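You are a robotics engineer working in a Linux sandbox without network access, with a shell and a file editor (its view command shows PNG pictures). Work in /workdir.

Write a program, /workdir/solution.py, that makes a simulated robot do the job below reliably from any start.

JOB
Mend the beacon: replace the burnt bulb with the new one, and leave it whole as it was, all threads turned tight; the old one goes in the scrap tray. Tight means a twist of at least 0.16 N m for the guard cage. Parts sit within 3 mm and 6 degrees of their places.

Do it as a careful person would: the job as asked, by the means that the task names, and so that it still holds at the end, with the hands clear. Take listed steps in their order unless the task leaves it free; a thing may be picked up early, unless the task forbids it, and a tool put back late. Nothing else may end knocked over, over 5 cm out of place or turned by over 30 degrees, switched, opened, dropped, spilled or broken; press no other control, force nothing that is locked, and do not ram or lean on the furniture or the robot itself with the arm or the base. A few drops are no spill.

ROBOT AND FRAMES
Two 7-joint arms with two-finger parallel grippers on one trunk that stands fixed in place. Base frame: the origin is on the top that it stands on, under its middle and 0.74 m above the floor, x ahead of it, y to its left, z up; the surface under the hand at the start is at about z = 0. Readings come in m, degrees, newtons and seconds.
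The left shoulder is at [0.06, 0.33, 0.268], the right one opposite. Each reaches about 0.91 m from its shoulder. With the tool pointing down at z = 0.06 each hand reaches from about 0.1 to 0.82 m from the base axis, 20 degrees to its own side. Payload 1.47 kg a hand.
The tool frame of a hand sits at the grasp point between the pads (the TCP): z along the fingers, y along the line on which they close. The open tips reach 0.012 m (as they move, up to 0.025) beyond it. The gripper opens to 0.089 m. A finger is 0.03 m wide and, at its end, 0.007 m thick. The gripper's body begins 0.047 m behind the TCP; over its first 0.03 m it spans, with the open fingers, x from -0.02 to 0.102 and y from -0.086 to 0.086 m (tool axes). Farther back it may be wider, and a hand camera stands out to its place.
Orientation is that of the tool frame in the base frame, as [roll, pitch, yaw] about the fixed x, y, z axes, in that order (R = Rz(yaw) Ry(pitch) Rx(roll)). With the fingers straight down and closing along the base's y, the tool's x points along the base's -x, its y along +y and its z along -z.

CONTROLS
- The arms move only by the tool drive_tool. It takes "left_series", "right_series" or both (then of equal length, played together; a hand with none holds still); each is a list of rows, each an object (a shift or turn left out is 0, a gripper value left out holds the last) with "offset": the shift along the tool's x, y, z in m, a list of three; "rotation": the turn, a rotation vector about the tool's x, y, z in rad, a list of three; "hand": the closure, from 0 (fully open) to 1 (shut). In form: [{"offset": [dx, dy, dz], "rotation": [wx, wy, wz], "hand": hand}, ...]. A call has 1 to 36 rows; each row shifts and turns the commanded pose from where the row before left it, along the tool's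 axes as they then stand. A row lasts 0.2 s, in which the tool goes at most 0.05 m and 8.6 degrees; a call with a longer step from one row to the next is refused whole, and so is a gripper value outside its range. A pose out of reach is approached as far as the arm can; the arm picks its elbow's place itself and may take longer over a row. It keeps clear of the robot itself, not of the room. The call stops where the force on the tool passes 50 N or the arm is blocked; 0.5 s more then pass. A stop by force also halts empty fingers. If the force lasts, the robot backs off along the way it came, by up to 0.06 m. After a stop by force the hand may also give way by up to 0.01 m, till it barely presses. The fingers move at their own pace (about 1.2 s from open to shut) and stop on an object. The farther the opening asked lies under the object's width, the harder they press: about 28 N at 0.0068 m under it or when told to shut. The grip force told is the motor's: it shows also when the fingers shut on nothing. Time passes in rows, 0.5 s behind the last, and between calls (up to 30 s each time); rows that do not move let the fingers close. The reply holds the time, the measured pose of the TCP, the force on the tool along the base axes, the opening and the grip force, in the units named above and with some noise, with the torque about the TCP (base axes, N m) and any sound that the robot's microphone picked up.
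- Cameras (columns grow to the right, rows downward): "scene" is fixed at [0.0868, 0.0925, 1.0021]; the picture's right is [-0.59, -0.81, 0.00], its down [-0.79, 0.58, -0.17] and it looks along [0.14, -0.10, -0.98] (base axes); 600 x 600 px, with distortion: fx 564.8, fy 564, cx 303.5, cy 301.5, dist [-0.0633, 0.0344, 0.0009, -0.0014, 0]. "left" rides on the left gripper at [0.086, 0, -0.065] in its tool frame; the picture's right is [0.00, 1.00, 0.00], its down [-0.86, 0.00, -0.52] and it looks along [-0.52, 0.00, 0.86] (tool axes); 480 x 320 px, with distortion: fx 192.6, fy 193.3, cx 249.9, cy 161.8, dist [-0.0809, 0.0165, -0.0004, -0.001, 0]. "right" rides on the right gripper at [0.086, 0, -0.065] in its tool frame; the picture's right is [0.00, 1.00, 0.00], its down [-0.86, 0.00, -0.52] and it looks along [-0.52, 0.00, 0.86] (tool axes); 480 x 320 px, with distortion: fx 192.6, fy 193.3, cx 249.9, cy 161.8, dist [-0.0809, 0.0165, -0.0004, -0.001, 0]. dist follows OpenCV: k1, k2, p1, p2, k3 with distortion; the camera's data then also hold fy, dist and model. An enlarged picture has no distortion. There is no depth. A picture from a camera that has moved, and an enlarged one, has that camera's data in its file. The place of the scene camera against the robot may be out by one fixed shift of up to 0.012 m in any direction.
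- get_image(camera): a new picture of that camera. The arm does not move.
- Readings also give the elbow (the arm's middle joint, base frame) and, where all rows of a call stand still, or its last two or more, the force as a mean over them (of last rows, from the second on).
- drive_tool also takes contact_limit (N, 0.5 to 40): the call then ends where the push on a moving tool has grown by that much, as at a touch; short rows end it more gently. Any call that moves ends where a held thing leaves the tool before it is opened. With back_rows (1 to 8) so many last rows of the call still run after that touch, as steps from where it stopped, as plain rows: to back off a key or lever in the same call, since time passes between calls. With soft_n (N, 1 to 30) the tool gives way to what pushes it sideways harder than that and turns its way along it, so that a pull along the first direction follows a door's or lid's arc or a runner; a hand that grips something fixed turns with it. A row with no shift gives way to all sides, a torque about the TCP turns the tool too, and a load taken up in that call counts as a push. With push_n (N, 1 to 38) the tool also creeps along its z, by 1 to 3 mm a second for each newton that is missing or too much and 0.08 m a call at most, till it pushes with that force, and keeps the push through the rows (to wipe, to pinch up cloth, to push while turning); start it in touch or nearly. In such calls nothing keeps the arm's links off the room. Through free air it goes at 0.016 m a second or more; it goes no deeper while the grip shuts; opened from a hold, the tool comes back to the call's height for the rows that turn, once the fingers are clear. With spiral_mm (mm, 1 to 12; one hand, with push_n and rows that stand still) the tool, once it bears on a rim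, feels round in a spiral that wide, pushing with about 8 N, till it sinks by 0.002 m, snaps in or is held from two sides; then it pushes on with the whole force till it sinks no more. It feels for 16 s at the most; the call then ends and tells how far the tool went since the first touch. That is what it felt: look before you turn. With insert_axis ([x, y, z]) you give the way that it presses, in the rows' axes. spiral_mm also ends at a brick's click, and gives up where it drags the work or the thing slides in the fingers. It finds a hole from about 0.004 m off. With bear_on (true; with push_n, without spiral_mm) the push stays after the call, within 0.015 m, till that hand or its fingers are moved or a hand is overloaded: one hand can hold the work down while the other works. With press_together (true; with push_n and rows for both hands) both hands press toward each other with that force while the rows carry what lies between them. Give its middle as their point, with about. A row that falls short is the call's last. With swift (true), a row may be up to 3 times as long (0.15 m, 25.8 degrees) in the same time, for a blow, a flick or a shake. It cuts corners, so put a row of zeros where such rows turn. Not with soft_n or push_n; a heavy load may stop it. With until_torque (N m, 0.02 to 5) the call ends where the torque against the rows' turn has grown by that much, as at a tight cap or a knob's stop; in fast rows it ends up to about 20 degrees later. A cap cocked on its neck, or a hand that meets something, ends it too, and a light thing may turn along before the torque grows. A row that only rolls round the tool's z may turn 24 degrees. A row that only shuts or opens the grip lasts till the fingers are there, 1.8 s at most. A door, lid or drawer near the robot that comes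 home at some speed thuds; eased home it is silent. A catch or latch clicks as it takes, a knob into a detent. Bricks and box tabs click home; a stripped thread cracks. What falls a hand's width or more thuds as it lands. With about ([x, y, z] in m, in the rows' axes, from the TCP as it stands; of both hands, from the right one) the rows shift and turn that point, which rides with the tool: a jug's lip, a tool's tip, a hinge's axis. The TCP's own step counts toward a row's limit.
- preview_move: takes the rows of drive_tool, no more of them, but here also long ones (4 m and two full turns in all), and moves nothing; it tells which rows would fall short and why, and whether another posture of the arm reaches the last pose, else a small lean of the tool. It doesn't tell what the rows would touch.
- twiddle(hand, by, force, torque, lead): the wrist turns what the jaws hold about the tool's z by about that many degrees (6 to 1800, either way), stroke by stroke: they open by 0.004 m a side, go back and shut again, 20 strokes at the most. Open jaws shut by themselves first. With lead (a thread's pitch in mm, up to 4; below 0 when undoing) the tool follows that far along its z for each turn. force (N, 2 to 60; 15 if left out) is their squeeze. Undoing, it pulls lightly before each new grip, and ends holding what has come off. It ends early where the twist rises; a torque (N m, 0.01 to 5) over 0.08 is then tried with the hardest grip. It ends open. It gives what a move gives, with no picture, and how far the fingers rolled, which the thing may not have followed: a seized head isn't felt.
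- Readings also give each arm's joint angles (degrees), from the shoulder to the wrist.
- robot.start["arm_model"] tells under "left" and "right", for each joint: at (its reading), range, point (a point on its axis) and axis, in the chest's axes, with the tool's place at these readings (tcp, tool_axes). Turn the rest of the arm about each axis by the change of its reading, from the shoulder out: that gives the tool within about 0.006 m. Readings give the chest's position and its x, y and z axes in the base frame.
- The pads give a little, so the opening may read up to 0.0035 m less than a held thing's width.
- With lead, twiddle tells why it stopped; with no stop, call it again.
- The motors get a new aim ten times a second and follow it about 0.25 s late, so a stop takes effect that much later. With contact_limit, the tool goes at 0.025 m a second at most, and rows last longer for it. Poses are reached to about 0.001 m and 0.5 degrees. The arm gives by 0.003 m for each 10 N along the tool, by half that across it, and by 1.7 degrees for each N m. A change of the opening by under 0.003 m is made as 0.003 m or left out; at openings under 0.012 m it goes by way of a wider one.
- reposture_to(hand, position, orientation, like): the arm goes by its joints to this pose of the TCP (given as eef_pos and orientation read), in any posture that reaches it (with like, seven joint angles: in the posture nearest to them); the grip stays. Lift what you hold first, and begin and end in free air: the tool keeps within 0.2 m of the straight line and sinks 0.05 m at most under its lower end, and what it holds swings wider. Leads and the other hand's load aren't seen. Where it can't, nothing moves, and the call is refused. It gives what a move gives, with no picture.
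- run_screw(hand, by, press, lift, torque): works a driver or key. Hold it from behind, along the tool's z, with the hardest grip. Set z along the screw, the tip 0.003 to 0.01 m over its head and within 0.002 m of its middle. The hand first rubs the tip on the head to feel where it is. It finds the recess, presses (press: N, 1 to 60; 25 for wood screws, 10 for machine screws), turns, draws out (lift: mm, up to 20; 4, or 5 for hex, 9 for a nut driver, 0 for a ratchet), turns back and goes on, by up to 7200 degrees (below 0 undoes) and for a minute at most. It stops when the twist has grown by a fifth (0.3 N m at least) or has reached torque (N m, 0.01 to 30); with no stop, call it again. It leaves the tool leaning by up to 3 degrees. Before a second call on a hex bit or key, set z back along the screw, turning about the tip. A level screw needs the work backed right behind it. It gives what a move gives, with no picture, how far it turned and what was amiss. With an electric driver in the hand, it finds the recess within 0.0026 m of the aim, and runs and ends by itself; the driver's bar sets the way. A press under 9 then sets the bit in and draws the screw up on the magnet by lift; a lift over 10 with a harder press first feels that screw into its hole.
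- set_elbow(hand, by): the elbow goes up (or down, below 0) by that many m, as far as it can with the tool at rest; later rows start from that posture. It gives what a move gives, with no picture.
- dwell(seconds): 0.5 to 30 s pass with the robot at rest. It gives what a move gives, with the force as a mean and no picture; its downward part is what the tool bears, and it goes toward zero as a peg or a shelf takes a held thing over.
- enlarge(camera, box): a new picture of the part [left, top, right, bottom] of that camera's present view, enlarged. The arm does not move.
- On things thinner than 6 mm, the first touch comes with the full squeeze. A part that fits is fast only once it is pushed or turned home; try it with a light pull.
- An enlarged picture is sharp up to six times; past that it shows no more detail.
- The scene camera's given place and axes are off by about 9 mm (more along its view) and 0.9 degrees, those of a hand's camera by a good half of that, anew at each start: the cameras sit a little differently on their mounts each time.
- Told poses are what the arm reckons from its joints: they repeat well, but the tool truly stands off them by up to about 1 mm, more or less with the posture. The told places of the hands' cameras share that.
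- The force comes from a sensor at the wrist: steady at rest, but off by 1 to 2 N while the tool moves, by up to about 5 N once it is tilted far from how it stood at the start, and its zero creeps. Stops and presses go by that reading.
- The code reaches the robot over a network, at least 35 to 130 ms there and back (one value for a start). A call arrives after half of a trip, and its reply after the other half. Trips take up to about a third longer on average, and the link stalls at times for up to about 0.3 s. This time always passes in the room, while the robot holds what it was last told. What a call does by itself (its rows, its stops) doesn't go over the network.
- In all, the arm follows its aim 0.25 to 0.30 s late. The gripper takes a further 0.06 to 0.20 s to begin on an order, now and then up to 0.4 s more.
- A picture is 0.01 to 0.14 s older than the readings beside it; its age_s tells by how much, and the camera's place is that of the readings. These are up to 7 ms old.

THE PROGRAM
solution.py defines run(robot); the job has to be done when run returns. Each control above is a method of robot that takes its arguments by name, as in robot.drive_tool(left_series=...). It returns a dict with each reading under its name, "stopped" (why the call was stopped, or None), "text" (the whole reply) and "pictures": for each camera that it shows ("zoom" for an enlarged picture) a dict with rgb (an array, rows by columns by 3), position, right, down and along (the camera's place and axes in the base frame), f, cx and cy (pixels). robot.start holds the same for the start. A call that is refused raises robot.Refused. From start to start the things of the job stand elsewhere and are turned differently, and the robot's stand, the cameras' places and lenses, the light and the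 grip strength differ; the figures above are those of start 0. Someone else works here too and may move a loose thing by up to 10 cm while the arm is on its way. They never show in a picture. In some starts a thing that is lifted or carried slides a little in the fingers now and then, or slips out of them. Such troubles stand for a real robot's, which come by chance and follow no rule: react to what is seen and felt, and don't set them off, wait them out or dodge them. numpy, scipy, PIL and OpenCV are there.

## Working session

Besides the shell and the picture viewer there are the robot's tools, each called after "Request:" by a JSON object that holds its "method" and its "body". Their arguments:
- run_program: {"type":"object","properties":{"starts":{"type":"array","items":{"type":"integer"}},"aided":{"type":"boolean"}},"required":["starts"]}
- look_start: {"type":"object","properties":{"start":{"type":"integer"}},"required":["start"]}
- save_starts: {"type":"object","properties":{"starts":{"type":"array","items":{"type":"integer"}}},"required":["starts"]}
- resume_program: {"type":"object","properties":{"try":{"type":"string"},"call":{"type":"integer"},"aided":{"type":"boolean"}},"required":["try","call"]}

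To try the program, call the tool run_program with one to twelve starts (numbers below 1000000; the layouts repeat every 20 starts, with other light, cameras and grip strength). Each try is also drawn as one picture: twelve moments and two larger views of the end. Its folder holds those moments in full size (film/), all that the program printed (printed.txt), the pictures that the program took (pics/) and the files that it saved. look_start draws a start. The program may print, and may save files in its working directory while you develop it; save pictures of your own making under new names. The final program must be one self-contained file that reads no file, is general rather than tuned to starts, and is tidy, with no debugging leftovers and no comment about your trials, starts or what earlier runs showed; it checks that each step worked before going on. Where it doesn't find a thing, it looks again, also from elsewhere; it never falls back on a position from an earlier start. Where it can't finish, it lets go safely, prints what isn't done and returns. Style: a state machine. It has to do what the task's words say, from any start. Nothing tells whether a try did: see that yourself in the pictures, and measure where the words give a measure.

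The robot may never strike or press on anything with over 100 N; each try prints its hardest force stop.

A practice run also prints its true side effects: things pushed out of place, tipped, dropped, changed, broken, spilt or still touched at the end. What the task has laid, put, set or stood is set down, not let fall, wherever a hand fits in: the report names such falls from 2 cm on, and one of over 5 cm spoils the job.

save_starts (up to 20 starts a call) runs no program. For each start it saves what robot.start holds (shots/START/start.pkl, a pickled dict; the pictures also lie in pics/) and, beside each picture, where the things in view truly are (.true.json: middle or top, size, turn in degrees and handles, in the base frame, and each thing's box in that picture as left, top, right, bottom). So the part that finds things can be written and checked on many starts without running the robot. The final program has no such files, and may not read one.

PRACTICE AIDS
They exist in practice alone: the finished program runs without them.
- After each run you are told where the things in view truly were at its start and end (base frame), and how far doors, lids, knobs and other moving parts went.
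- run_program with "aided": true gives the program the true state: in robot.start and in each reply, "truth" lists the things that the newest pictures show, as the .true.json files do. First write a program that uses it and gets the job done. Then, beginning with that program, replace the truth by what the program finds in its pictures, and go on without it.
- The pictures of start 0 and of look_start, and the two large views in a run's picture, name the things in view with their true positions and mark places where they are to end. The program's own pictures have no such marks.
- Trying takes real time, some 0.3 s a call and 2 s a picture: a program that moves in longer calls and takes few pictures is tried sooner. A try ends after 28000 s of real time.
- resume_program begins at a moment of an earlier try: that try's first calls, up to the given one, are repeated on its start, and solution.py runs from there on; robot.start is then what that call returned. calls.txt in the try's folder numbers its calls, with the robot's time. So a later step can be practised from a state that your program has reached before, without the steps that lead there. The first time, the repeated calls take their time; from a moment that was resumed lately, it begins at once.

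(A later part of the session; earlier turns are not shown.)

```bash
cd /workdir && ls -la . src dev && cat src/a_geometry.py src/b_shapes.py
```

```text
.:
total 44
drwxr-xr-x  9 agent agent 4096 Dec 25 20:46 .
drwxr-xr-x 22 root  root  4096 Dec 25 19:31 ..
drwxr-xr-x  2 agent agent 4096 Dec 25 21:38 dev
drwxr-xr-x  2 agent agent 4096 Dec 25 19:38 my
drwxr-xr-x  2 agent agent 4096 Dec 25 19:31 pics
drwxr-xr-x 26 agent agent 4096 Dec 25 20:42 runs
drwxr-xr-x 22 agent agent 4096 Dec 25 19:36 shots
-rw-r--r--  1 agent agent 5604 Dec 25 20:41 solution.py
drwxr-xr-x  2 agent agent 4096 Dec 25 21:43 src
drwxr-xr-x  3 agent agent 4096 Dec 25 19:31 start0

dev:
total 156
drwxr-xr-x 2 agent agent 4096 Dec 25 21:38 .
drwxr-xr-x 9 agent agent 4096 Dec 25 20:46 ..
-rw-r--r-- 1 agent agent 1157 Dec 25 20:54 D.json
-rw-r--r-- 1 agent agent 6653 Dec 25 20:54 X.pkl
-rw-r--r-- 1 agent agent 5132 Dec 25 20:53 ba.py
-rw-r--r-- 1 agent agent 8535 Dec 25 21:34 cal.pkl
-rw-r--r-- 1 agent agent  809 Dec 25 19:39 e1.py
-rw-r--r-- 1 agent agent 7088 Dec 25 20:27 e10.py
-rw-r--r-- 1 agent agent  932 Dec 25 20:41 e11.py
-rw-r--r-- 1 agent agent  676 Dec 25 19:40 e2.py
-rw-r--r-- 1 agent agent 1038 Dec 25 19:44 e3.py
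-rw-r--r-- 1 agent agent  833 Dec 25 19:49 e4.py
-rw-r--r-- 1 agent agent  828 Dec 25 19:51 e5.py
-rw-r--r-- 1 agent agent 1528 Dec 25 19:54 e6.py
-rw-r--r-- 1 agent agent 2416 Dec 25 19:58 e7.py
-rw-r--r-- 1 agent agent  890 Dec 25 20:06 e8.py
-rw-r--r-- 1 agent agent  660 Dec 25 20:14 e9.py
-rwxr-xr-x 1 agent agent   63 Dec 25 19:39 mk.sh
-rw-r--r-- 1 agent agent 2450 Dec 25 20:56 models.py
-rw-r--r-- 1 agent agent  920 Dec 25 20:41 rect.py
-rw-r--r-- 1 agent agent  970 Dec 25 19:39 sheet.py
-rw-r--r-- 1 agent agent  346 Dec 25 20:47 t0.py
-rw-r--r-- 1 agent agent 1142 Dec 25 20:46 t1.py
-rw-r--r-- 1 agent agent  497 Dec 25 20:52 t2.py
-rw-r--r-- 1 agent agent  911 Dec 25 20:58 t3.py
-rw-r--r-- 1 agent agent 1466 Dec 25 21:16 t4.py
-rw-r--r-- 1 agent agent  603 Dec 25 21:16 t5.py
-rw-r--r-- 1 agent agent 2071 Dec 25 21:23 t6.py
-rw-r--r-- 1 agent agent  823 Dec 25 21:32 t7.py
-rw-r--r-- 1 agent agent 1432 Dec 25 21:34 t8.py
-rw-r--r-- 1 agent agent 1077 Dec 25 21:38 t9.py
-rw-r--r-- 1 agent agent 1228 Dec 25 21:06 vlib.py
-rw-r--r-- 1 agent agent 4672 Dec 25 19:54 xlib.py

src:
total 60
drwxr-xr-x 2 agent agent  4096 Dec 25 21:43 .
drwxr-xr-x 9 agent agent  4096 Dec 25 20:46 ..
-rw-r--r-- 1 agent agent  2352 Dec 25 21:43 a_geometry.py
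-rw-r--r-- 1 agent agent  8458 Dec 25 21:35 b_shapes.py
-rw-r--r-- 1 agent agent 13518 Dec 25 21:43 c_vision.py
-rw-r--r-- 1 agent agent 11044 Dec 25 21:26 d_bench.py
-rw-r--r-- 1 agent agent  7930 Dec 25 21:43 e_arm.py
"""Mends the beacon: takes it apart, swaps the bulb, and builds it up again with the cage turned tight.

Things are found by fitting models of their edges to the pictures of the hand's camera. A state machine moves one
part at a time and decides on each move from where the parts were last seen, so a part that has been shifted or has
slipped is simply found again and dealt with from where it is.
"""
import copy
import functools
import itertools

import cv2
import numpy as np
from scipy.spatial.transform import Rotation

MM = 0.001
UP = np.array([0.0, 0.0, 1.0])


# ---------------------------------------------------------------- geometry

def unit(v):
    return v / np.maximum(np.linalg.norm(v, axis=-1, keepdims=True), 1e-12)


def frame(position=(0, 0, 0), rotation=None):
    """A 4 x 4 pose."""
    pose = np.eye(4)
    pose[:3, 3] = position
    if rotation is not None:
        pose[:3, :3] = rotation
    return pose


def inverse(pose):
    return frame(-pose[:3, :3].T @ pose[:3, 3], pose[:3, :3].T)


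def apply(pose, points):
    return np.asarray(points) @ pose[:3, :3].T + pose[:3, 3]


def turned(axis, degrees):
    return frame(rotation=Rotation.from_euler(axis, degrees, degrees=True).as_matrix())


def twist(x):
    """The pose for a shift x[:3] and a rotation vector x[3:]."""
    return frame(x[:3], Rotation.from_rotvec(x[3:6]).as_matrix())


def shifted(pose, shift):
    return frame(shift) @ pose


def angle_between(a, b):
    return np.degrees(np.arccos(np.clip(unit(a) @ unit(b), -1, 1)))


def tilt(pose):
    return angle_between(pose[:3, 2], UP)


def bearing(v):
    return np.degrees(np.arctan2(v[1], v[0]))


def apart(a, b):
    """The distance between points as seen from above."""
    return np.linalg.norm(np.asarray(a)[..., :2] - np.asarray(b)[..., :2], axis=-1)


def wrap(angle, period=360):
    return (angle + period / 2) % period - period / 2


def grid(*ranges):
    return np.array(list(itertools.product(*ranges)), float)


def span(half, step):
    return np.arange(-round(half / step), round(half / step) + 1) * step


def between(low, high, step):
    return np.linspace(low, high, int(np.ceil(abs(high - low) / step)) + 1)


def circle(radius, z, step):
    a = between(0, 2 * np.pi, step / max(radius, step))[:-1]
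    return np.c_[radius * np.cos(a), radius * np.sin(a), np.full(len(a), z)]


# ---------------------------------------------------------------- shapes

class Shape:
    """What shows of a thing and what room it takes, given in mm in its own frame."""

    def __init__(self, spacing):
        self.spacing = spacing
        self.creases, self.walls, self.wires = np.zeros((0, 6)), np.zeros((0, 6)), np.zeros((0, 7))
        self.patches, self.cloud = np.zeros((0, 3)), np.zeros((0, 3))
        self.caps, self.solids = [], []

    def _samples(self, corners):
        corners, samples = np.array(corners, float), []
        for a, b in zip(corners, corners[1:]):
            n = max(1, round(np.linalg.norm(b - a) / self.spacing))
            samples += [np.r_[(a + (b - a) * (k + 0.5) / n) * MM, unit(b - a)] for k in range(n)]
        return np.array(samples)

    def path(self, corners):
        self.creases = np.vstack([self.creases, self._samples(corners)])

    def ring(self, radius, z, centre=(0, 0), sides=None):
        """A level circle, or a polygon with a side across x and this radius to its corners."""
        sides = sides or max(16, round(2 * np.pi * radius / self.spacing))
        angles = (np.arange(sides + 1) + 0.5) * 2 * np.pi / sides
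        self.path([(centre[0] + radius * np.cos(a), centre[1] + radius * np.sin(a), z) for a in angles])

    def rectangle(self, x, y, z):
        self.path([(x, y, z), (-x, y, z), (-x, -y, z), (x, -y, z), (x, y, z)])

    def wire(self, corners, radius):
        samples = self._samples(corners)
        self.wires = np.vstack([self.wires, np.c_[samples, np.full(len(samples), radius * MM)]])

    def wall(self, radius, low, high):
        """A cylinder whose outline shows."""
        self.walls = np.vstack([self.walls, self._samples([(radius, 0, low), (radius, 0, high)])])

    def cap(self, radius, low, high):
        """The upper half of a spheroid whose outline shows."""
        self.caps.append((np.array([radius, radius, high - low]) * MM, low * MM * UP))

    def solid(self, profile, bore=-1.0):
        """A turned body, as (radius, z) upward, which hides what is behind it."""
        self.solids.append((np.array(profile, float) * MM, bore * MM))

    def paint(self, *points):
        """Points that show the thing's colour."""
        self.patches = np.vstack([self.patches, np.vstack(points) * MM])

    def fill(self, *points):
        """Points on the bounds of the room that the thing takes."""
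        self.cloud = np.vstack([self.cloud, np.vstack(points) * MM])

    def envelope(self, profile):
        for (r0, z0), (r1, z1) in zip(profile, profile[1:]):
            for s in between(0, 1, 3 / np.hypot(r1 - r0, z1 - z0)):
                self.fill(circle(r0 + s * (r1 - r0), z0 + s * (z1 - z0), 3))

    def slab(self, x, y, z):
        self.fill(grid(between(-x, x, 2.5), between(-y, y, 2.5), [z]))

    def hides(self, points, eye, depth=0.1):
        """Which of the points the solids hide from the eye."""
        steps = np.r_[1 * MM, 2 * MM, np.arange(3 * MM, depth, 3 * MM)]
        rays = points[:, None] + steps[:, None] * unit(eye - points)[:, None]
        radius, z = np.hypot(rays[..., 0], rays[..., 1]), rays[..., 2]
        hidden = np.zeros(len(points), bool)
        for profile, bore in self.solids:
            outer = np.interp(z, profile[:, 1], profile[:, 0], left=0, right=0)
            hidden |= ((radius < outer - 0.3 * MM) & (radius > bore + 0.3 * MM)).any(axis=1)
        return hidden

    def edges(self, eye):
        """Points and directions of the edges and outlines, as they stand to the eye."""
        found = [self.creases]
        across = unit(np.cross(self.wires[:, 3:6], eye - self.wires[:, :3])) * self.wires[:, 6:]
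        walls = self.walls[self.walls[:, 0] < np.hypot(*eye[:2])]
        for side in (-1, 1):
            found.append(np.c_[self.wires[:, :3] + side * across, self.wires[:, 3:6]])
            a = np.arctan2(eye[1], eye[0]) + side * np.arccos(walls[:, 0] / np.hypot(*eye[:2]))
            found.append(np.c_[walls[:, 0] * np.cos(a), walls[:, 0] * np.sin(a), walls[:, 2:]])
        for radii, centre in self.caps:
            toward = (eye - centre) / radii
            share = min(1 / (toward @ toward), 0.9)
            u = unit(np.cross(toward, UP + 1e-6))
            v, a = np.cross(unit(toward), u), np.radians(np.arange(0, 360, 4))[:, None]
            rim = share * toward + np.sqrt(1 - share) * (np.cos(a) * u + np.sin(a) * v)
            found.append(np.c_[centre + rim * radii, unit((np.cos(a) * v - np.sin(a) * u) * radii)][rim[:, 2] > 0])
        return np.hsplit(np.vstack(found), 2)


def beacon_shape():
    shape = Shape(3.0)
    shape.rectangle(94.8, 65, 5.5)
    for side in (-1, 1):
        shape.ring(8, 9, (side * 82, 52))
        shape.ring(8, 9, (side * 82, -52))
        shape.path([(side * x, y, 15) for x, y in ((54, -13.6), (73.8, -13.6), (73.8, 13.6), (54, 13.6))])
        shape.ring(6.1, 21.7, (side * 62, 0), sides=6)
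        shape.fill(circle(7, 13, 3) + (side * 82, 52, 0), circle(7, 13, 3) + (side * 82, -52, 0))
    shape.ring(29, 69.5)
    shape.ring(26, 69.5)
    shape.solid([(54, 0), (54, 38), (49, 48), (43, 57.5)])
    shape.solid([(29, 57), (29, 69.2)], bore=26)
    shape.paint(circle(48, 51, 12))
    shape.slab(95, 65, 6)
    shape.slab(74, 14, 22)
    shape.slab(14, 72, 40)
    shape.envelope([(56, 0), (55, 40), (43, 58), (29, 58), (29, 70), (0, 70)])
    return shape


def cage_shape():
    shape = Shape(2.0)
    for radius, z in ((34, 0), (34, 15.3), (29.3, 0), (29.3, 15.3), (16.3, 77), (14.8, 96)):
        shape.ring(radius, z)
    shape.wall(34, 0, 15.3)
    shape.wall(16.3, 77, 94)
    for angle in range(0, 360, 60):
        shape.wire(apply(turned("z", angle), [(31.7, 0, 17), (31.7, 0, 62), (25.9, 0, 74), (17, 0, 77.4)]), 1.6)
    shape.solid([(34, 0.3), (34, 15)], bore=29.3)
    shape.solid([(16.3, 77.3), (16.3, 94), (14.8, 95.7)])
    shape.paint(circle(16.5, 85, 6), circle(9, 96, 6))
    shape.envelope([(34, 0), (34, 62), (27, 76), (16, 80), (16, 96), (0, 96)])
    return shape


def dome_shape():
    shape = Shape(2.0)
    shape.ring(25.3, 0)
    shape.wall(25.8, 0, 57)
    shape.cap(25.1, 58, 75.3)
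    shape.solid([(25.2, 0.3), (25.2, 55), (23, 62), (17.5, 68), (9, 72)])
    shape.paint(circle(25.4, 25, 12), circle(25.4, 45, 12), circle(18, 69, 12))
    shape.envelope([(26, 0), (26, 60), (18, 70), (0, 75)])
    return shape


def collar_shape():
    shape = Shape(2.0)
    for radius, z in ((20.5, 0.4), (14.4, 0), (19.7, 26), (13.4, 26)):
        shape.ring(radius, z)
    shape.wall(20.4, 1, 25)
    shape.solid([(20.2, 0.6), (20.2, 25.4)], bore=13.6)
    shape.paint(circle(17, 0, 8), circle(20.5, 16, 8), circle(17, 26, 8))
    shape.envelope([(20.5, 0), (20.5, 26), (0, 26)])
    return shape


def bulb_shape():
    shape = Shape(1.5)
    for radius, z in ((18.4, 0), (18.4, 4.6), (4.9, 58.3)):
        shape.ring(radius, z)
    shape.ring(12.5, 57.6, sides=6)
    for angle in range(0, 360, 60):
        shape.path(apply(turned("z", angle + 30), [(12.5, 0, 14), (12.5, 0, 57.6)]))
        for z in (22.2, 32.2, 42.2, 52.2):
            chip = [(11.3, 3.2 * a, z + 3.6 * b) for a, b in ((-1, -1), (1, -1), (1, 1), (-1, 1), (-1, -1))]
            shape.path(apply(turned("z", angle), chip))
    shape.solid([(18.4, 0.3), (18.4, 4.3)])
    shape.solid([(11.3, 3), (11.3, 57.3)])
    shape.paint(circle(11.6, 27, 5), circle(11.6, 37, 5), circle(11.6, 47, 5), circle(8, 58, 8))
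    shape.envelope([(19, 0), (19, 5), (12.5, 5), (12.5, 58), (0, 58)])
    return shape


def tray_shape():
    shape = Shape(4.0)
    shape.rectangle(74.5, 59.5, 29)
    shape.paint(grid([-50, -25, 0, 25, 50], [-35, 0, 35], [4]))
    shape.slab(72, 57, 4)
    for side in (-1, 1):
        shape.fill(grid([side * 72, side * 75], between(-60, 60, 2.5), [30]),
                   grid(between(-75, 75, 2.5), [side * 57, side * 60], [30]))
    return shape


def leaflet_shape():
    """An easel that faces its own -y."""
    shape = Shape(8.0)
    foot, head = np.array([0, -96.5, 1]), np.array([0, 72, 265])
    width = np.array([210, 0, 0])
    shape.path([head - width, foot - width, foot + width, head + width])
    shape.paint([foot + a * width + b * (head - foot) for a, b in grid(span(0.9, 0.15), [0.08, 0.3, 0.5])])
    shape.fill([foot + a * width + b * (head - foot) for a, b in grid(span(1, 0.0125), between(0, 1, 0.02))])
    shape.fill(grid(between(-210, 210, 2.5), between(60, 97, 2.5), [265]))
    return shape
```

```bash
cd /workdir && cat src/c_vision.py
```

```text
# ---------------------------------------------------------------- vision

COARSE = np.array([5, 4, 3, 2, 1.5, 1, 1, 0.7]) * MM    # how far edges are looked for, round by round of a fit
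FINE = np.array([2, 1.5, 1, 1, 0.7, 0.6]) * MM
HELD = 0.01                                             # the spread of what a fit may not change

COLOURS = {                                             # red, green and blue are shares of the table's grey
    "orange": lambda r, g, b: (r - b > 0.45 * r) & (g - b > 0.2 * r),
    "red": lambda r, g, b: (r - g > 0.3 * r + 0.05) & (g - b < 0.2 * r),
    "blue": lambda r, g, b: b - r > 0.35 * b + 0.03,
    "light": lambda r, g, b: (r > 1.1) & (g > 0.95) & (r > 0.9 * b),
    "dark": lambda r, g, b: (g < 0.72) & (b < 0.65) & (r - g < 0.5),
    "steel": lambda r, g, b: (r < 1.15 * b) & (r > 0.55 * b) & (g > 0.3),
}


def finger_reach(opening):
    """How far the tips stand beyond the TCP; their links swing as they close."""
    return np.sqrt(0.055 ** 2 - (opening / 2 - 0.009) ** 2) - 0.030


def finger_boxes(opening):
    """Corners (low, high) of boxes round the fingers and the palm, in the tool frame."""
    half, tip = opening / 2, finger_reach(opening)
    boxes = [((-0.025, -0.086, -0.08), (0.022, 0.086, -0.046))]
    for depth, outer, top, bottom in ((0.0155, half + 0.008, tip - 0.012, tip),
                                      (0.016, half + 0.017, tip - 0.036, tip - 0.012),
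                                      (0.02, half + 0.03, tip - 0.05, tip - 0.036),
                                      (0.02, half + 0.045, -0.046, tip - 0.05)):
        boxes.append(((-depth, half, top), (depth, outer, bottom)))
        boxes.append(((-depth, -outer, top), (depth, -half, bottom)))
    return np.array(boxes)


def camera_pose(picture):
    return frame(picture["position"], np.column_stack([picture[axis] for axis in ("right", "down", "along")]))


class View:
    """An undistorted picture from a hand's camera; mount is the correction to that camera's told place."""

    def __init__(self, picture, mount, tool, opening, grey=None):
        self.told, self.mount, self.tool = camera_pose(picture), mount, tool
        self.focal, self.centre = picture["f"], np.array([picture["cx"], picture["cy"]])
        self.size = np.array(picture["rgb"].shape[1::-1])
        self.hand_depth = self._hand_depth(opening)
        self.rgb = cv2.GaussianBlur(picture["rgb"].astype(np.float32), (0, 0), 0.9)
        self._find_edges(self.rgb, 180 / (cv2.GaussianBlur(self.rgb, (0, 0), 10) + 50))
        self.grey = np.median(self.rgb[np.isinf(self.hand_depth)], axis=0) if grey is None else grey
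        self.colours = {name: test(*np.moveaxis(self.rgb / self.grey, 2, 0)) for name, test in COLOURS.items()}

    @property
    def pose(self):
        return self.told @ self.mount

    def _rays(self, pixels):
        return np.concatenate([(pixels - self.centre) / self.focal, np.ones_like(pixels[..., :1])], -1)

    def _hand_depth(self, opening):
        """For each pixel, the depth at which the hand blocks the view."""
        camera = inverse(self.tool) @ self.pose
        pixels = np.dstack(np.meshgrid(*(np.arange(0.5, n, 2) for n in self.size)))
        rays = self._rays(pixels) @ camera[:3, :3].T
        depth = np.full(rays.shape[:2], np.inf, np.float32)
        for box in finger_boxes(opening):
            cuts = (box - camera[:3, 3])[:, None, None] / np.where(rays == 0, 1e-9, rays)
            enter, leave = cuts.min(axis=0).max(axis=-1), cuts.max(axis=0).min(axis=-1)
            depth = np.where((0 < enter) & (enter < leave), np.minimum(depth, enter), depth)
        return cv2.erode(cv2.resize(depth, tuple(self.size.tolist()), interpolation=cv2.INTER_NEAREST), np.ones((3, 3)))

    def _find_edges(self, image, gain=1):
        """Keeps the gradients and, for each of eight directions, the distance to the nearest edge with that normal."""
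        self.gradients = [gain * cv2.Sobel(image, cv2.CV_32F, *order, scale=1 / 8) for order in ((1, 0), (0, 1))]
        self.faintest = max(2.0, 3.2 * np.percentile(np.linalg.norm(np.dstack(self.gradients), axis=2), 25))
        channel = np.hypot(*self.gradients).argmax(axis=2)[..., None]
        dx, dy = (np.take_along_axis(g, channel, 2)[..., 0] for g in self.gradients)
        edges = cv2.Canny((dx * 32).astype(np.int16), (dy * 32).astype(np.int16),
                          24 * self.faintest, 40 * self.faintest, L2gradient=True) > 0
        normal = np.degrees(np.arctan2(dy, dx))
        self.edge_distances = np.array([
            cv2.distanceTransform((~edges | (np.abs(wrap(normal - 22.5 * k, 180)) > 22)).astype(np.uint8),
                                  cv2.DIST_L2, 3) for k in range(8)])

    def silhouettes(self, colour):
        """This view reduced to the filled outlines of what has the colour."""
        mask = cv2.morphologyEx(self.colours[colour].astype(np.uint8), cv2.MORPH_CLOSE, np.ones((5, 5)))
        contours = cv2.findContours(mask, cv2.RETR_EXTERNAL, cv2.CHAIN_APPROX_SIMPLE)[0]
        view = copy.copy(self)
        view.hand_depth = cv2.erode(self.hand_depth, np.ones((25, 25)))
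        filled = cv2.drawContours(np.zeros_like(self.rgb), contours, -1, (100, 100, 100), cv2.FILLED)
        view._find_edges(cv2.GaussianBlur(filled, (0, 0), 0.9))
        return view

    def pixels(self, points):
        """Pixels of points given in the camera's frame."""
        return self.centre + self.focal * points[..., :2] / np.maximum(points[..., 2:], 1e-3)

    def project(self, points):
        return self.pixels(apply(inverse(self.pose), points))

    def pixel_size(self, point):
        return np.linalg.norm(point - self.pose[:3, 3]) / self.focal

    def locate(self, points):
        """Rows and columns of the points, and which are in the picture and not behind the hand."""
        points = apply(inverse(self.pose), points)
        pixels = self.pixels(points)
        u, v = np.moveaxis(np.clip(pixels + 0.5, 0, self.size - 1).astype(int), -1, 0)
        inside = (u > 2) & (v > 2) & (u < self.size[0] - 3) & (v < self.size[1] - 3)
        return v, u, inside & (points[..., 2] < self.hand_depth[v, u])

    def unhidden(self, points, shape, pose, others):
        """Which own-frame points of a shape neither it nor one of the other (shape, pose) pairs hides."""
        eye = self.pose[:3, 3]
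        shown = ~shape.hides(points, apply(inverse(pose), eye))
        for other, place in others:
            shown &= ~other.hides(apply(inverse(place) @ pose, points), apply(inverse(place), eye), 0.18)
        return shown

    def outline(self, shape, pose, others=(), thinning=1):
        """The shape's unhidden edges at this pose: own-frame points, their pixels and their normals."""
        points, directions = (a[::thinning] for a in shape.edges(apply(inverse(pose), self.pose[:3, 3])))
        shown = self.unhidden(points, shape, pose, others)
        points, directions = points[shown], directions[shown]
        pixels = self.project(apply(pose, points))
        along = self.project(apply(pose, points + 1e-4 * directions)) - pixels
        return points, pixels, unit(along[:, ::-1] * [1, -1])

    def match(self, shape, pose, others, reach):
        """For each edge point in sight: the point, its pixel and normal, and the nearest edge's offset and weight."""
        points, pixels, normals = self.outline(shape, pose, others)
        seen = self.locate(apply(pose, points))[2]
        points, pixels, normals = points[seen], pixels[seen], normals[seen]
        if not seen.any():
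            return points, pixels, normals, np.zeros(0), np.zeros(0)
        steps = span(reach + 1, 0.5)
        line = (pixels[:, None] + steps[:, None] * normals[:, None]).astype(np.float32)
        dx, dy = (cv2.remap(g, line[..., 0], line[..., 1], cv2.INTER_LINEAR) for g in self.gradients)
        nx, ny = normals[:, 0, None, None], normals[:, 1, None, None]
        across, along = np.linalg.norm(dx * nx + dy * ny, axis=2), np.linalg.norm(dx * ny - dy * nx, axis=2)
        before, here, after = across[:, :-2], across[:, 1:-1], across[:, 2:]
        peak = (here >= before) & (here > after) & (here > self.faintest) & (here > 2 * along[:, 1:-1])
        weight = peak * here / (here + 3 * self.faintest)
        best = np.arange(len(pixels)), (weight * np.exp(-(steps[1:-1] / reach) ** 2)).argmax(axis=1)
        curvature = np.minimum(before[best] - 2 * here[best] + after[best], -1e-6)
        offset = steps[1:-1][best[1]] + np.clip(0.25 * (before[best] - after[best]) / curvature, -0.5, 0.5)
        return points, pixels, normals, offset, weight[best]

    def coloured(self, thing, pose, shifts, others):
        """For each shift, how well the thing's place has its colour, from 0 to 1."""
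        if thing.colour is None:
            return np.ones(len(shifts))
        patches = thing.shape.patches[self.unhidden(thing.shape.patches, thing.shape, pose, others)]
        v, u, seen = self.locate(apply(pose, patches) + shifts[:, None])
        share = (self.colours[thing.colour][v, u] & seen).sum(axis=1) / np.maximum(seen.sum(axis=1), 3)
        return np.minimum(1, share / 0.55)

    def likeness(self, thing, pose, others=()):
        """How well the picture shows the thing at this pose, from 0 to 1."""
        reach = max(1.0, 0.5 * MM / self.pixel_size(pose[:3, 3]))
        *_, offset, weight = self.match(thing.shape, pose, others, reach)
        edges = np.sum((weight > 0) & (np.abs(offset) < reach)) / max(len(offset), 40)
        return edges * self.coloured(thing, pose, np.zeros((1, 3)), others)[0]

    def rough_likeness(self, thing, pose, shifts, tolerance, others):
        """A quick likeness for each of many shifts of one pose."""
        scores = self.coloured(thing, pose, shifts, others)
        likely = scores > 0.4
        if not likely.any():
            return 0 * scores
        thinning = 1 + (len(thing.shape.creases) + 2 * len(thing.shape.wires)) // 170
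        points, _, normals = self.outline(thing.shape, pose, others, thinning)
        bins = np.round(np.degrees(np.arctan2(normals[:, 1], normals[:, 0])) / 22.5).astype(int) % 8
        v, u, seen = self.locate(apply(pose, points) + shifts[likely, None])
        reach = max(2.0, tolerance / self.pixel_size(pose[:3, 3]))
        hits = np.maximum(0, 1 - (self.edge_distances[bins, v, u] / reach) ** 2) * seen
        scores[likely] *= hits.sum(axis=1) / np.maximum(seen.sum(axis=1), max(0.5 * len(points), 20))
        return scores * likely


def scan(views, thing, poses, shifts, tolerance, others=()):
    """Tries every pose with every shift; gives (score, pose) of each pose's best shift."""
    results = []
    for pose in poses:
        scores = np.mean([view.rough_likeness(thing, pose, shifts, tolerance, others) for view in views], axis=0)
        results.append((scores.max(), shifted(pose, shifts[scores.argmax()])))
    return results


def best(results, count=1):
    return sorted(results, key=lambda result: -result[0])[:count]


def prefer(expected, unexpected):
    """The best (likeness, pose); an unexpected one has to be clearly better."""
    return max([(likeness + 0.07, likeness, pose) for likeness, pose in expected]
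               + [(likeness, likeness, pose) for likeness, pose in unexpected], key=lambda result: result[0])[1:]


def adjust(sights, spread, reaches):
    """Fits parameters x, expected within `spread` of zero, so that the edges of shapes meet those in pictures.

    Each sight is (view, shape, others, place); place(x) gives the shape's pose and the camera's mount.
    """
    x = np.zeros(len(spread))
    for reach in reaches:
        terms = []
        for view, shape, others, place in sights:
            pose, view.mount = place(x)
            size = view.pixel_size(pose[:3, 3])
            within = max(1.5, reach / size)
            points, pixels, normals, offset, weight = view.match(shape, pose, others, within)
            slopes = []
            for nudge in np.eye(len(x)) * 1e-5:
                moved, mount = place(x + nudge)
                slopes.append(((view.pixels(apply(inverse(view.told @ mount) @ moved, points)) - pixels)
                               * normals).sum(axis=1) / 1e-5)
            noise = 0.8 + 0.5 * MM / size
            terms.append(np.c_[np.transpose(slopes), offset, weight / noise ** 2, np.full(len(offset), within)])
        terms = np.vstack(terms)
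        slopes, (offset, weight, within) = terms[:, :-3], terms[:, -3:].T
        step = np.zeros(len(x))
        for _ in range(4):
            robust = weight / (1 + (2.5 * (offset - slopes @ step) / within) ** 2)
            step = np.linalg.solve(slopes.T @ (robust[:, None] * slopes) + np.diag(1 / np.square(spread)),
                                   slopes.T @ (robust * offset) - x / np.square(spread))
        x += step
    return x


def refine(views, thing, pose, spread, others=(), about=None, reaches=FINE):
    """Fits a pose that may shift (mm) and turn (degrees) by `spread` along the axes of the frame `about`.

    Gives (likeness, pose).
    """
    about = frame(pose[:3, 3]) if about is None else about
    local = inverse(about) @ pose
    sights = [(view, thing.shape, others, lambda x, mount=view.mount: (about @ twist(x) @ local, mount))
              for view in views]
    pose = about @ twist(adjust(sights, np.r_[np.multiply(spread[:3], MM), np.radians(spread[3:])], reaches)) @ local
    return np.mean([view.likeness(thing, pose, others) for view in views]), pose
```

```bash
cd /workdir && cat src/d_bench.py
```

```text
# ---------------------------------------------------------------- the things on the bench

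SURE, LIKELY = 0.5, 0.3         # likenesses that prove a thing's pose, or make it worth a closer look
CELL = 0.004                    # of the height map
MAP_CORNER, MAP_SIZE = np.array([-0.3, -1.0]), np.array([350, 500])


class Thing:
    def __init__(self, name, shape, colour):
        self.name, self.shape, self.colour = name, shape, colour
        self.pose = None

    def points(self, pose=None):
        return apply(self.pose if pose is None else pose, self.shape.cloud)


class Part(Thing):
    """A loose part, with its origin in the middle of its foot and z along its axis.

    width: between the jaws; floor: how near its foot the fingers may come; seat: its foot's height in the beacon;
    lying: its tilt when it lies on its side; sides: 6, or 0 for a round part.
    """

    def __init__(self, name, shape, colour, width, floor, seat, lying, sides):
        super().__init__(name, shape, colour)
        self.width, self.floor, self.seat, self.lying, self.sides = width, floor, seat, lying, sides
        self.height = shape.cloud[:, 2].max()

    def middle(self, pose=None):
        return apply(self.pose if pose is None else pose, self.height / 2 * UP)

    def attitudes(self, tilts, spin_step=15):
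        """The part's poses at these tilts in all headings, resting on z = 0 with its middle over the origin."""
        poses = []
        for angle in tilts:
            for heading in range(0, 360, 15) if angle else [0]:
                for spin in range(0, 60, 30 if angle else spin_step) if self.sides else [0]:
                    pose = turned("z", heading) @ turned("y", angle) @ turned("z", spin)
                    poses.append(shifted(pose, -np.r_[self.middle(pose)[:2], self.points(pose)[:, 2].min()]))
        return poses


class HeightMap:
    """How high things stand over the table, widened by a margin."""

    def __init__(self, points, margin):
        heights = np.zeros(MAP_SIZE, np.float32)
        np.maximum.at(heights, self._cells(points), points[:, 2])
        size = 2 * round(margin / CELL) + 1
        self.heights = cv2.dilate(heights, cv2.getStructuringElement(cv2.MORPH_ELLIPSE, (size, size)))

    @staticmethod
    def _cells(points):
        return tuple(np.clip((points[:, :2] - MAP_CORNER) / CELL, 0, MAP_SIZE - 1).astype(int).T)

    def clearance(self, points):
        return np.min(points[:, 2] - self.heights[self._cells(points)])


class Bench:
    """What is known of the things. The pose of a part is None while it is held."""

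    def __init__(self):
        self.beacon = Thing("beacon", beacon_shape(), "orange")
        self.tray = Thing("scrap tray", tray_shape(), "red")
        self.leaflet = Thing("leaflet", leaflet_shape(), "light")
        self.cage = Part("guard cage", cage_shape(), "steel", 0.032, 0.081, 0.058, 96, 6)
        self.dome = Part("dome", dome_shape(), "red", 0.051, 0.030, 0.058, 90, 0)
        self.collar = Part("holding collar", collar_shape(), "blue", 0.041, 0.012, 0.0625, 90, 0)
        self.burnt = Part("burnt bulb", bulb_shape(), "dark", 0.0217, 0.022, 0.058, 97, 6)
        self.bulb = Part("new bulb", bulb_shape(), "light", 0.0217, 0.022, 0.058, 97, 6)
        self.parts = [self.burnt, self.bulb, self.collar, self.dome, self.cage]

    def things(self, but=None):
        return [t for t in (self.beacon, self.tray, self.leaflet, *self.parts) if t.pose is not None and t is not but]

    def others(self, thing, point):
        """(shape, pose) of what may hide a thing that is at this point."""
        return [(t.shape, t.pose) for t in self.things(but=thing)
                if t.shape.solids and apart(t.pose[:3, 3], point) < 0.16]

    def heights(self, margin, but=None):
        return HeightMap(np.vstack([np.zeros((1, 3))] + [t.points() for t in self.things(but)]), margin)

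    def socket(self, z=0.0):
        return shifted(self.beacon.pose, z * UP)

    def on_beacon(self, part):
        return part.pose is not None and apart(part.middle(), self.socket()[:3, 3]) < 0.045 and part.middle()[2] > 0.06

    def stack(self):
        """The parts on the beacon, innermost first."""
        return [part for part in self.parts if self.on_beacon(part)]

    def seated(self, part):
        return (part.pose is not None and tilt(part.pose) < 4
                and np.linalg.norm(part.pose[:3, 3] - self.socket(part.seat)[:3, 3]) < 0.0028)

    def in_tray(self, part):
        if part.pose is None:
            return False
        points = apply(inverse(self.tray.pose), part.points())
        return (np.abs(points[:, :2]) < (0.076, 0.061)).all() and points[:, 2].min() < 0.012

    def find_flat(self, view, thing, yaws):
        """The likeness and pose of a thing that stays flat on the table."""
        places = grid(between(0.05, 0.85, 0.007), span(0.65, 0.007), [0])
        v, u, _ = view.locate(places)
        patch = cv2.morphologyEx(view.colours[thing.colour].astype(np.uint8), cv2.MORPH_OPEN, np.ones((3, 3)))
        places = places[cv2.dilate(patch, np.ones((25, 25)))[v, u] > 0]
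        if not len(places):
            return 0.0, None
        if thing is not self.beacon:
            view = view.silhouettes(thing.colour)
        centre = places.mean(axis=0)
        rough = scan([view], thing, [shifted(turned("z", yaw), centre) for yaw in yaws], places - centre, 0.012)
        return best([refine([view], thing, pose, (10, 10, HELD, HELD, HELD, 4), reaches=2 * COARSE)
                     for _, pose in best(rough, 4)])[0]

    def candidates(self, view, part, centre, radius, tilts):
        """Places round the centre, on the table or on the beacon, where the view seems to show the part."""
        rough, poses = [], part.attitudes(tilts)
        shifts = grid(span(0.03, 0.003), span(0.03, 0.003), [0])
        tall = HeightMap(np.vstack([self.beacon.points(), self.leaflet.points()]), 0)
        for tile in centre * (1, 1, 0) + grid(span(radius, 0.06), span(radius, 0.06), [0]):
            if view.locate(tile)[2]:
                found = scan([view], part, [shifted(p, tile) for p in poses], shifts, 0.004, self.others(part, tile))
                rough += best([f for f in found if tall.clearance(part.middle(f[1])[None]) > -0.01])
        socket = self.socket(part.seat)[:3, 3]
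        if apart(socket, centre) < radius:
            shifts = grid(span(0.015, 0.003), span(0.015, 0.003), between(0, 0.06, 0.004))
            rough += best(scan([view], part, [shifted(p, socket) for p in part.attitudes((0, 20, part.lying))],
                               shifts, 0.004, self.others(part, socket)), 2)
        return best([self.settle([view], part, pose) for score, pose in best(rough, 6) if score > LIKELY], 3)

    def settle(self, views, part, pose, reaches=COARSE):
        """Refines a part's pose; one view tells little of its height and tilt."""
        high, lean = (0.7, 1.5) if len(views) == 1 else (5, 8)
        others = self.others(part, pose[:3, 3])
        return refine(views, part, pose, (5, 5, high, lean, lean, 10), others, frame(part.middle(pose)), reaches)

    def pinpoint(self, views, part, pose):
        """The likeness and pose, at any tilt, of a part that is close to this pose in two views."""
        results = [self.settle(views, part, pose)]
        if results[0][0] < SURE + 0.15:
            middle, steps = part.middle(pose), span(0.018, 0.003)
            poses = [shifted(p, middle - part.middle(p)) for p in part.attitudes((0, 12, 25, 42, 60, 78, part.lying))]
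            rough = scan(views, part, poses, grid(steps, steps, steps), 0.004, self.others(part, middle))
            results += [self.settle(views, part, found) for _, found in best(rough, 6)]
        return best(results)[0]

    def confirm(self, view, part):
        """The likeness and pose of a part that should be about where it was seen."""
        others = self.others(part, part.pose[:3, 3])
        spins = [turned("z", spin) for spin in ([0, 12, 24, 36, 48] if part.sides else [0])]
        shifts, expected = grid(span(0.024, 0.002), span(0.024, 0.002), [0]), []
        if self.on_beacon(part):
            shifts = grid(span(0.004, 0.002), span(0.004, 0.002), span(0.014, 0.002))
            home = scan([view], part, [self.socket(part.seat) @ spin for spin in spins], np.zeros((1, 3)), 0.002, others)
            expected = [refine([view], part, best(home)[0][1], (0.5, 0.5, 0.3, 0.3, 0.3, 5), others)]
        rough = scan([view], part, [part.pose @ spin for spin in spins], shifts, 0.003, others)
        starts = [part.pose] + [pose for _, pose in best(rough, 3)]
        return prefer(expected, [self.settle([view], part, pose, COARSE[2:]) for pose in starts])

    def in_hand(self, view, part, hold):
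        """The likeness and the pose in the tool frame of a held part, which may have slid and swung."""
        pinch, pose = view.tool @ frame((0, 0, 0.012)), view.tool @ hold
        others, shaded = self.others(part, pinch[:3, 3]), Thing(part.name, part.shape, None)
        spins = [turned("z", spin) for spin in ([0, 15, 30, 45] if part.sides else [0])]
        slides = between(-0.012, 0.036, 0.001)

        def fits(swings, across, count):
            poses = [pinch @ turned("y", swing) @ inverse(pinch) @ pose @ spin for swing in swings for spin in spins]
            shifts = grid(across, [0], slides) @ view.tool[:3, :3].T
            return [found for _, found in best(scan([view], shaded, poses, shifts, 0.002, others), count)]

        straight = [refine([view], shaded, start, (0.4, 0.3, 2, 0.2, 0.2, 3), others, pinch)
                    for start in [pose] + fits([0], [0], 2)]
        askew = [refine([view], shaded, start, (2, 0.3, 3, 0.7, 3, 3), others, pinch, COARSE[2:])
                 for start in [best(straight)[0][1]] + fits(span(36, 6), span(0.014, 0.002), 4)]
        likeness, pose = prefer(straight, askew)
        return likeness, inverse(view.tool) @ pose

    def calibrate(self, views):
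        """Fits the camera's mount and the beacon's pose to views from all sides; gives the likeness and both."""
        beacon, stack = self.beacon, [(part.shape, part.pose) for part in self.stack()]
        shifts = grid(span(0.024, 0.002), span(0.024, 0.002), [0])
        seen = [scan([view], beacon, [beacon.pose], shifts, 0.005, stack)[0][1][:3, 3] for view in views]
        start = frame(np.mean(seen, axis=0), beacon.pose[:3, :3])

        def placed(z):
            return lambda x: (start @ twist([x[6], x[7], z, 0, 0, x[8]]), twist(x[:6]))

        spread = [0.004, 0.004, 0.008, 0.01, 0.01, 0.01, 0.004, 0.004, 0.02]
        sights = [(view, beacon.shape, stack, placed(0)) for view in views]
        if self.seated(self.cage):
            sights += [(view, self.cage.shape, stack[:-1], placed(self.cage.seat)) for view in views]
        x = adjust(sights, spread, np.r_[0.01, 0.008, 0.006, COARSE, FINE[-2:]])
        pose, mount = placed(0)(x)
        return min(view.likeness(beacon, pose, stack) for view in views), mount, pose
```

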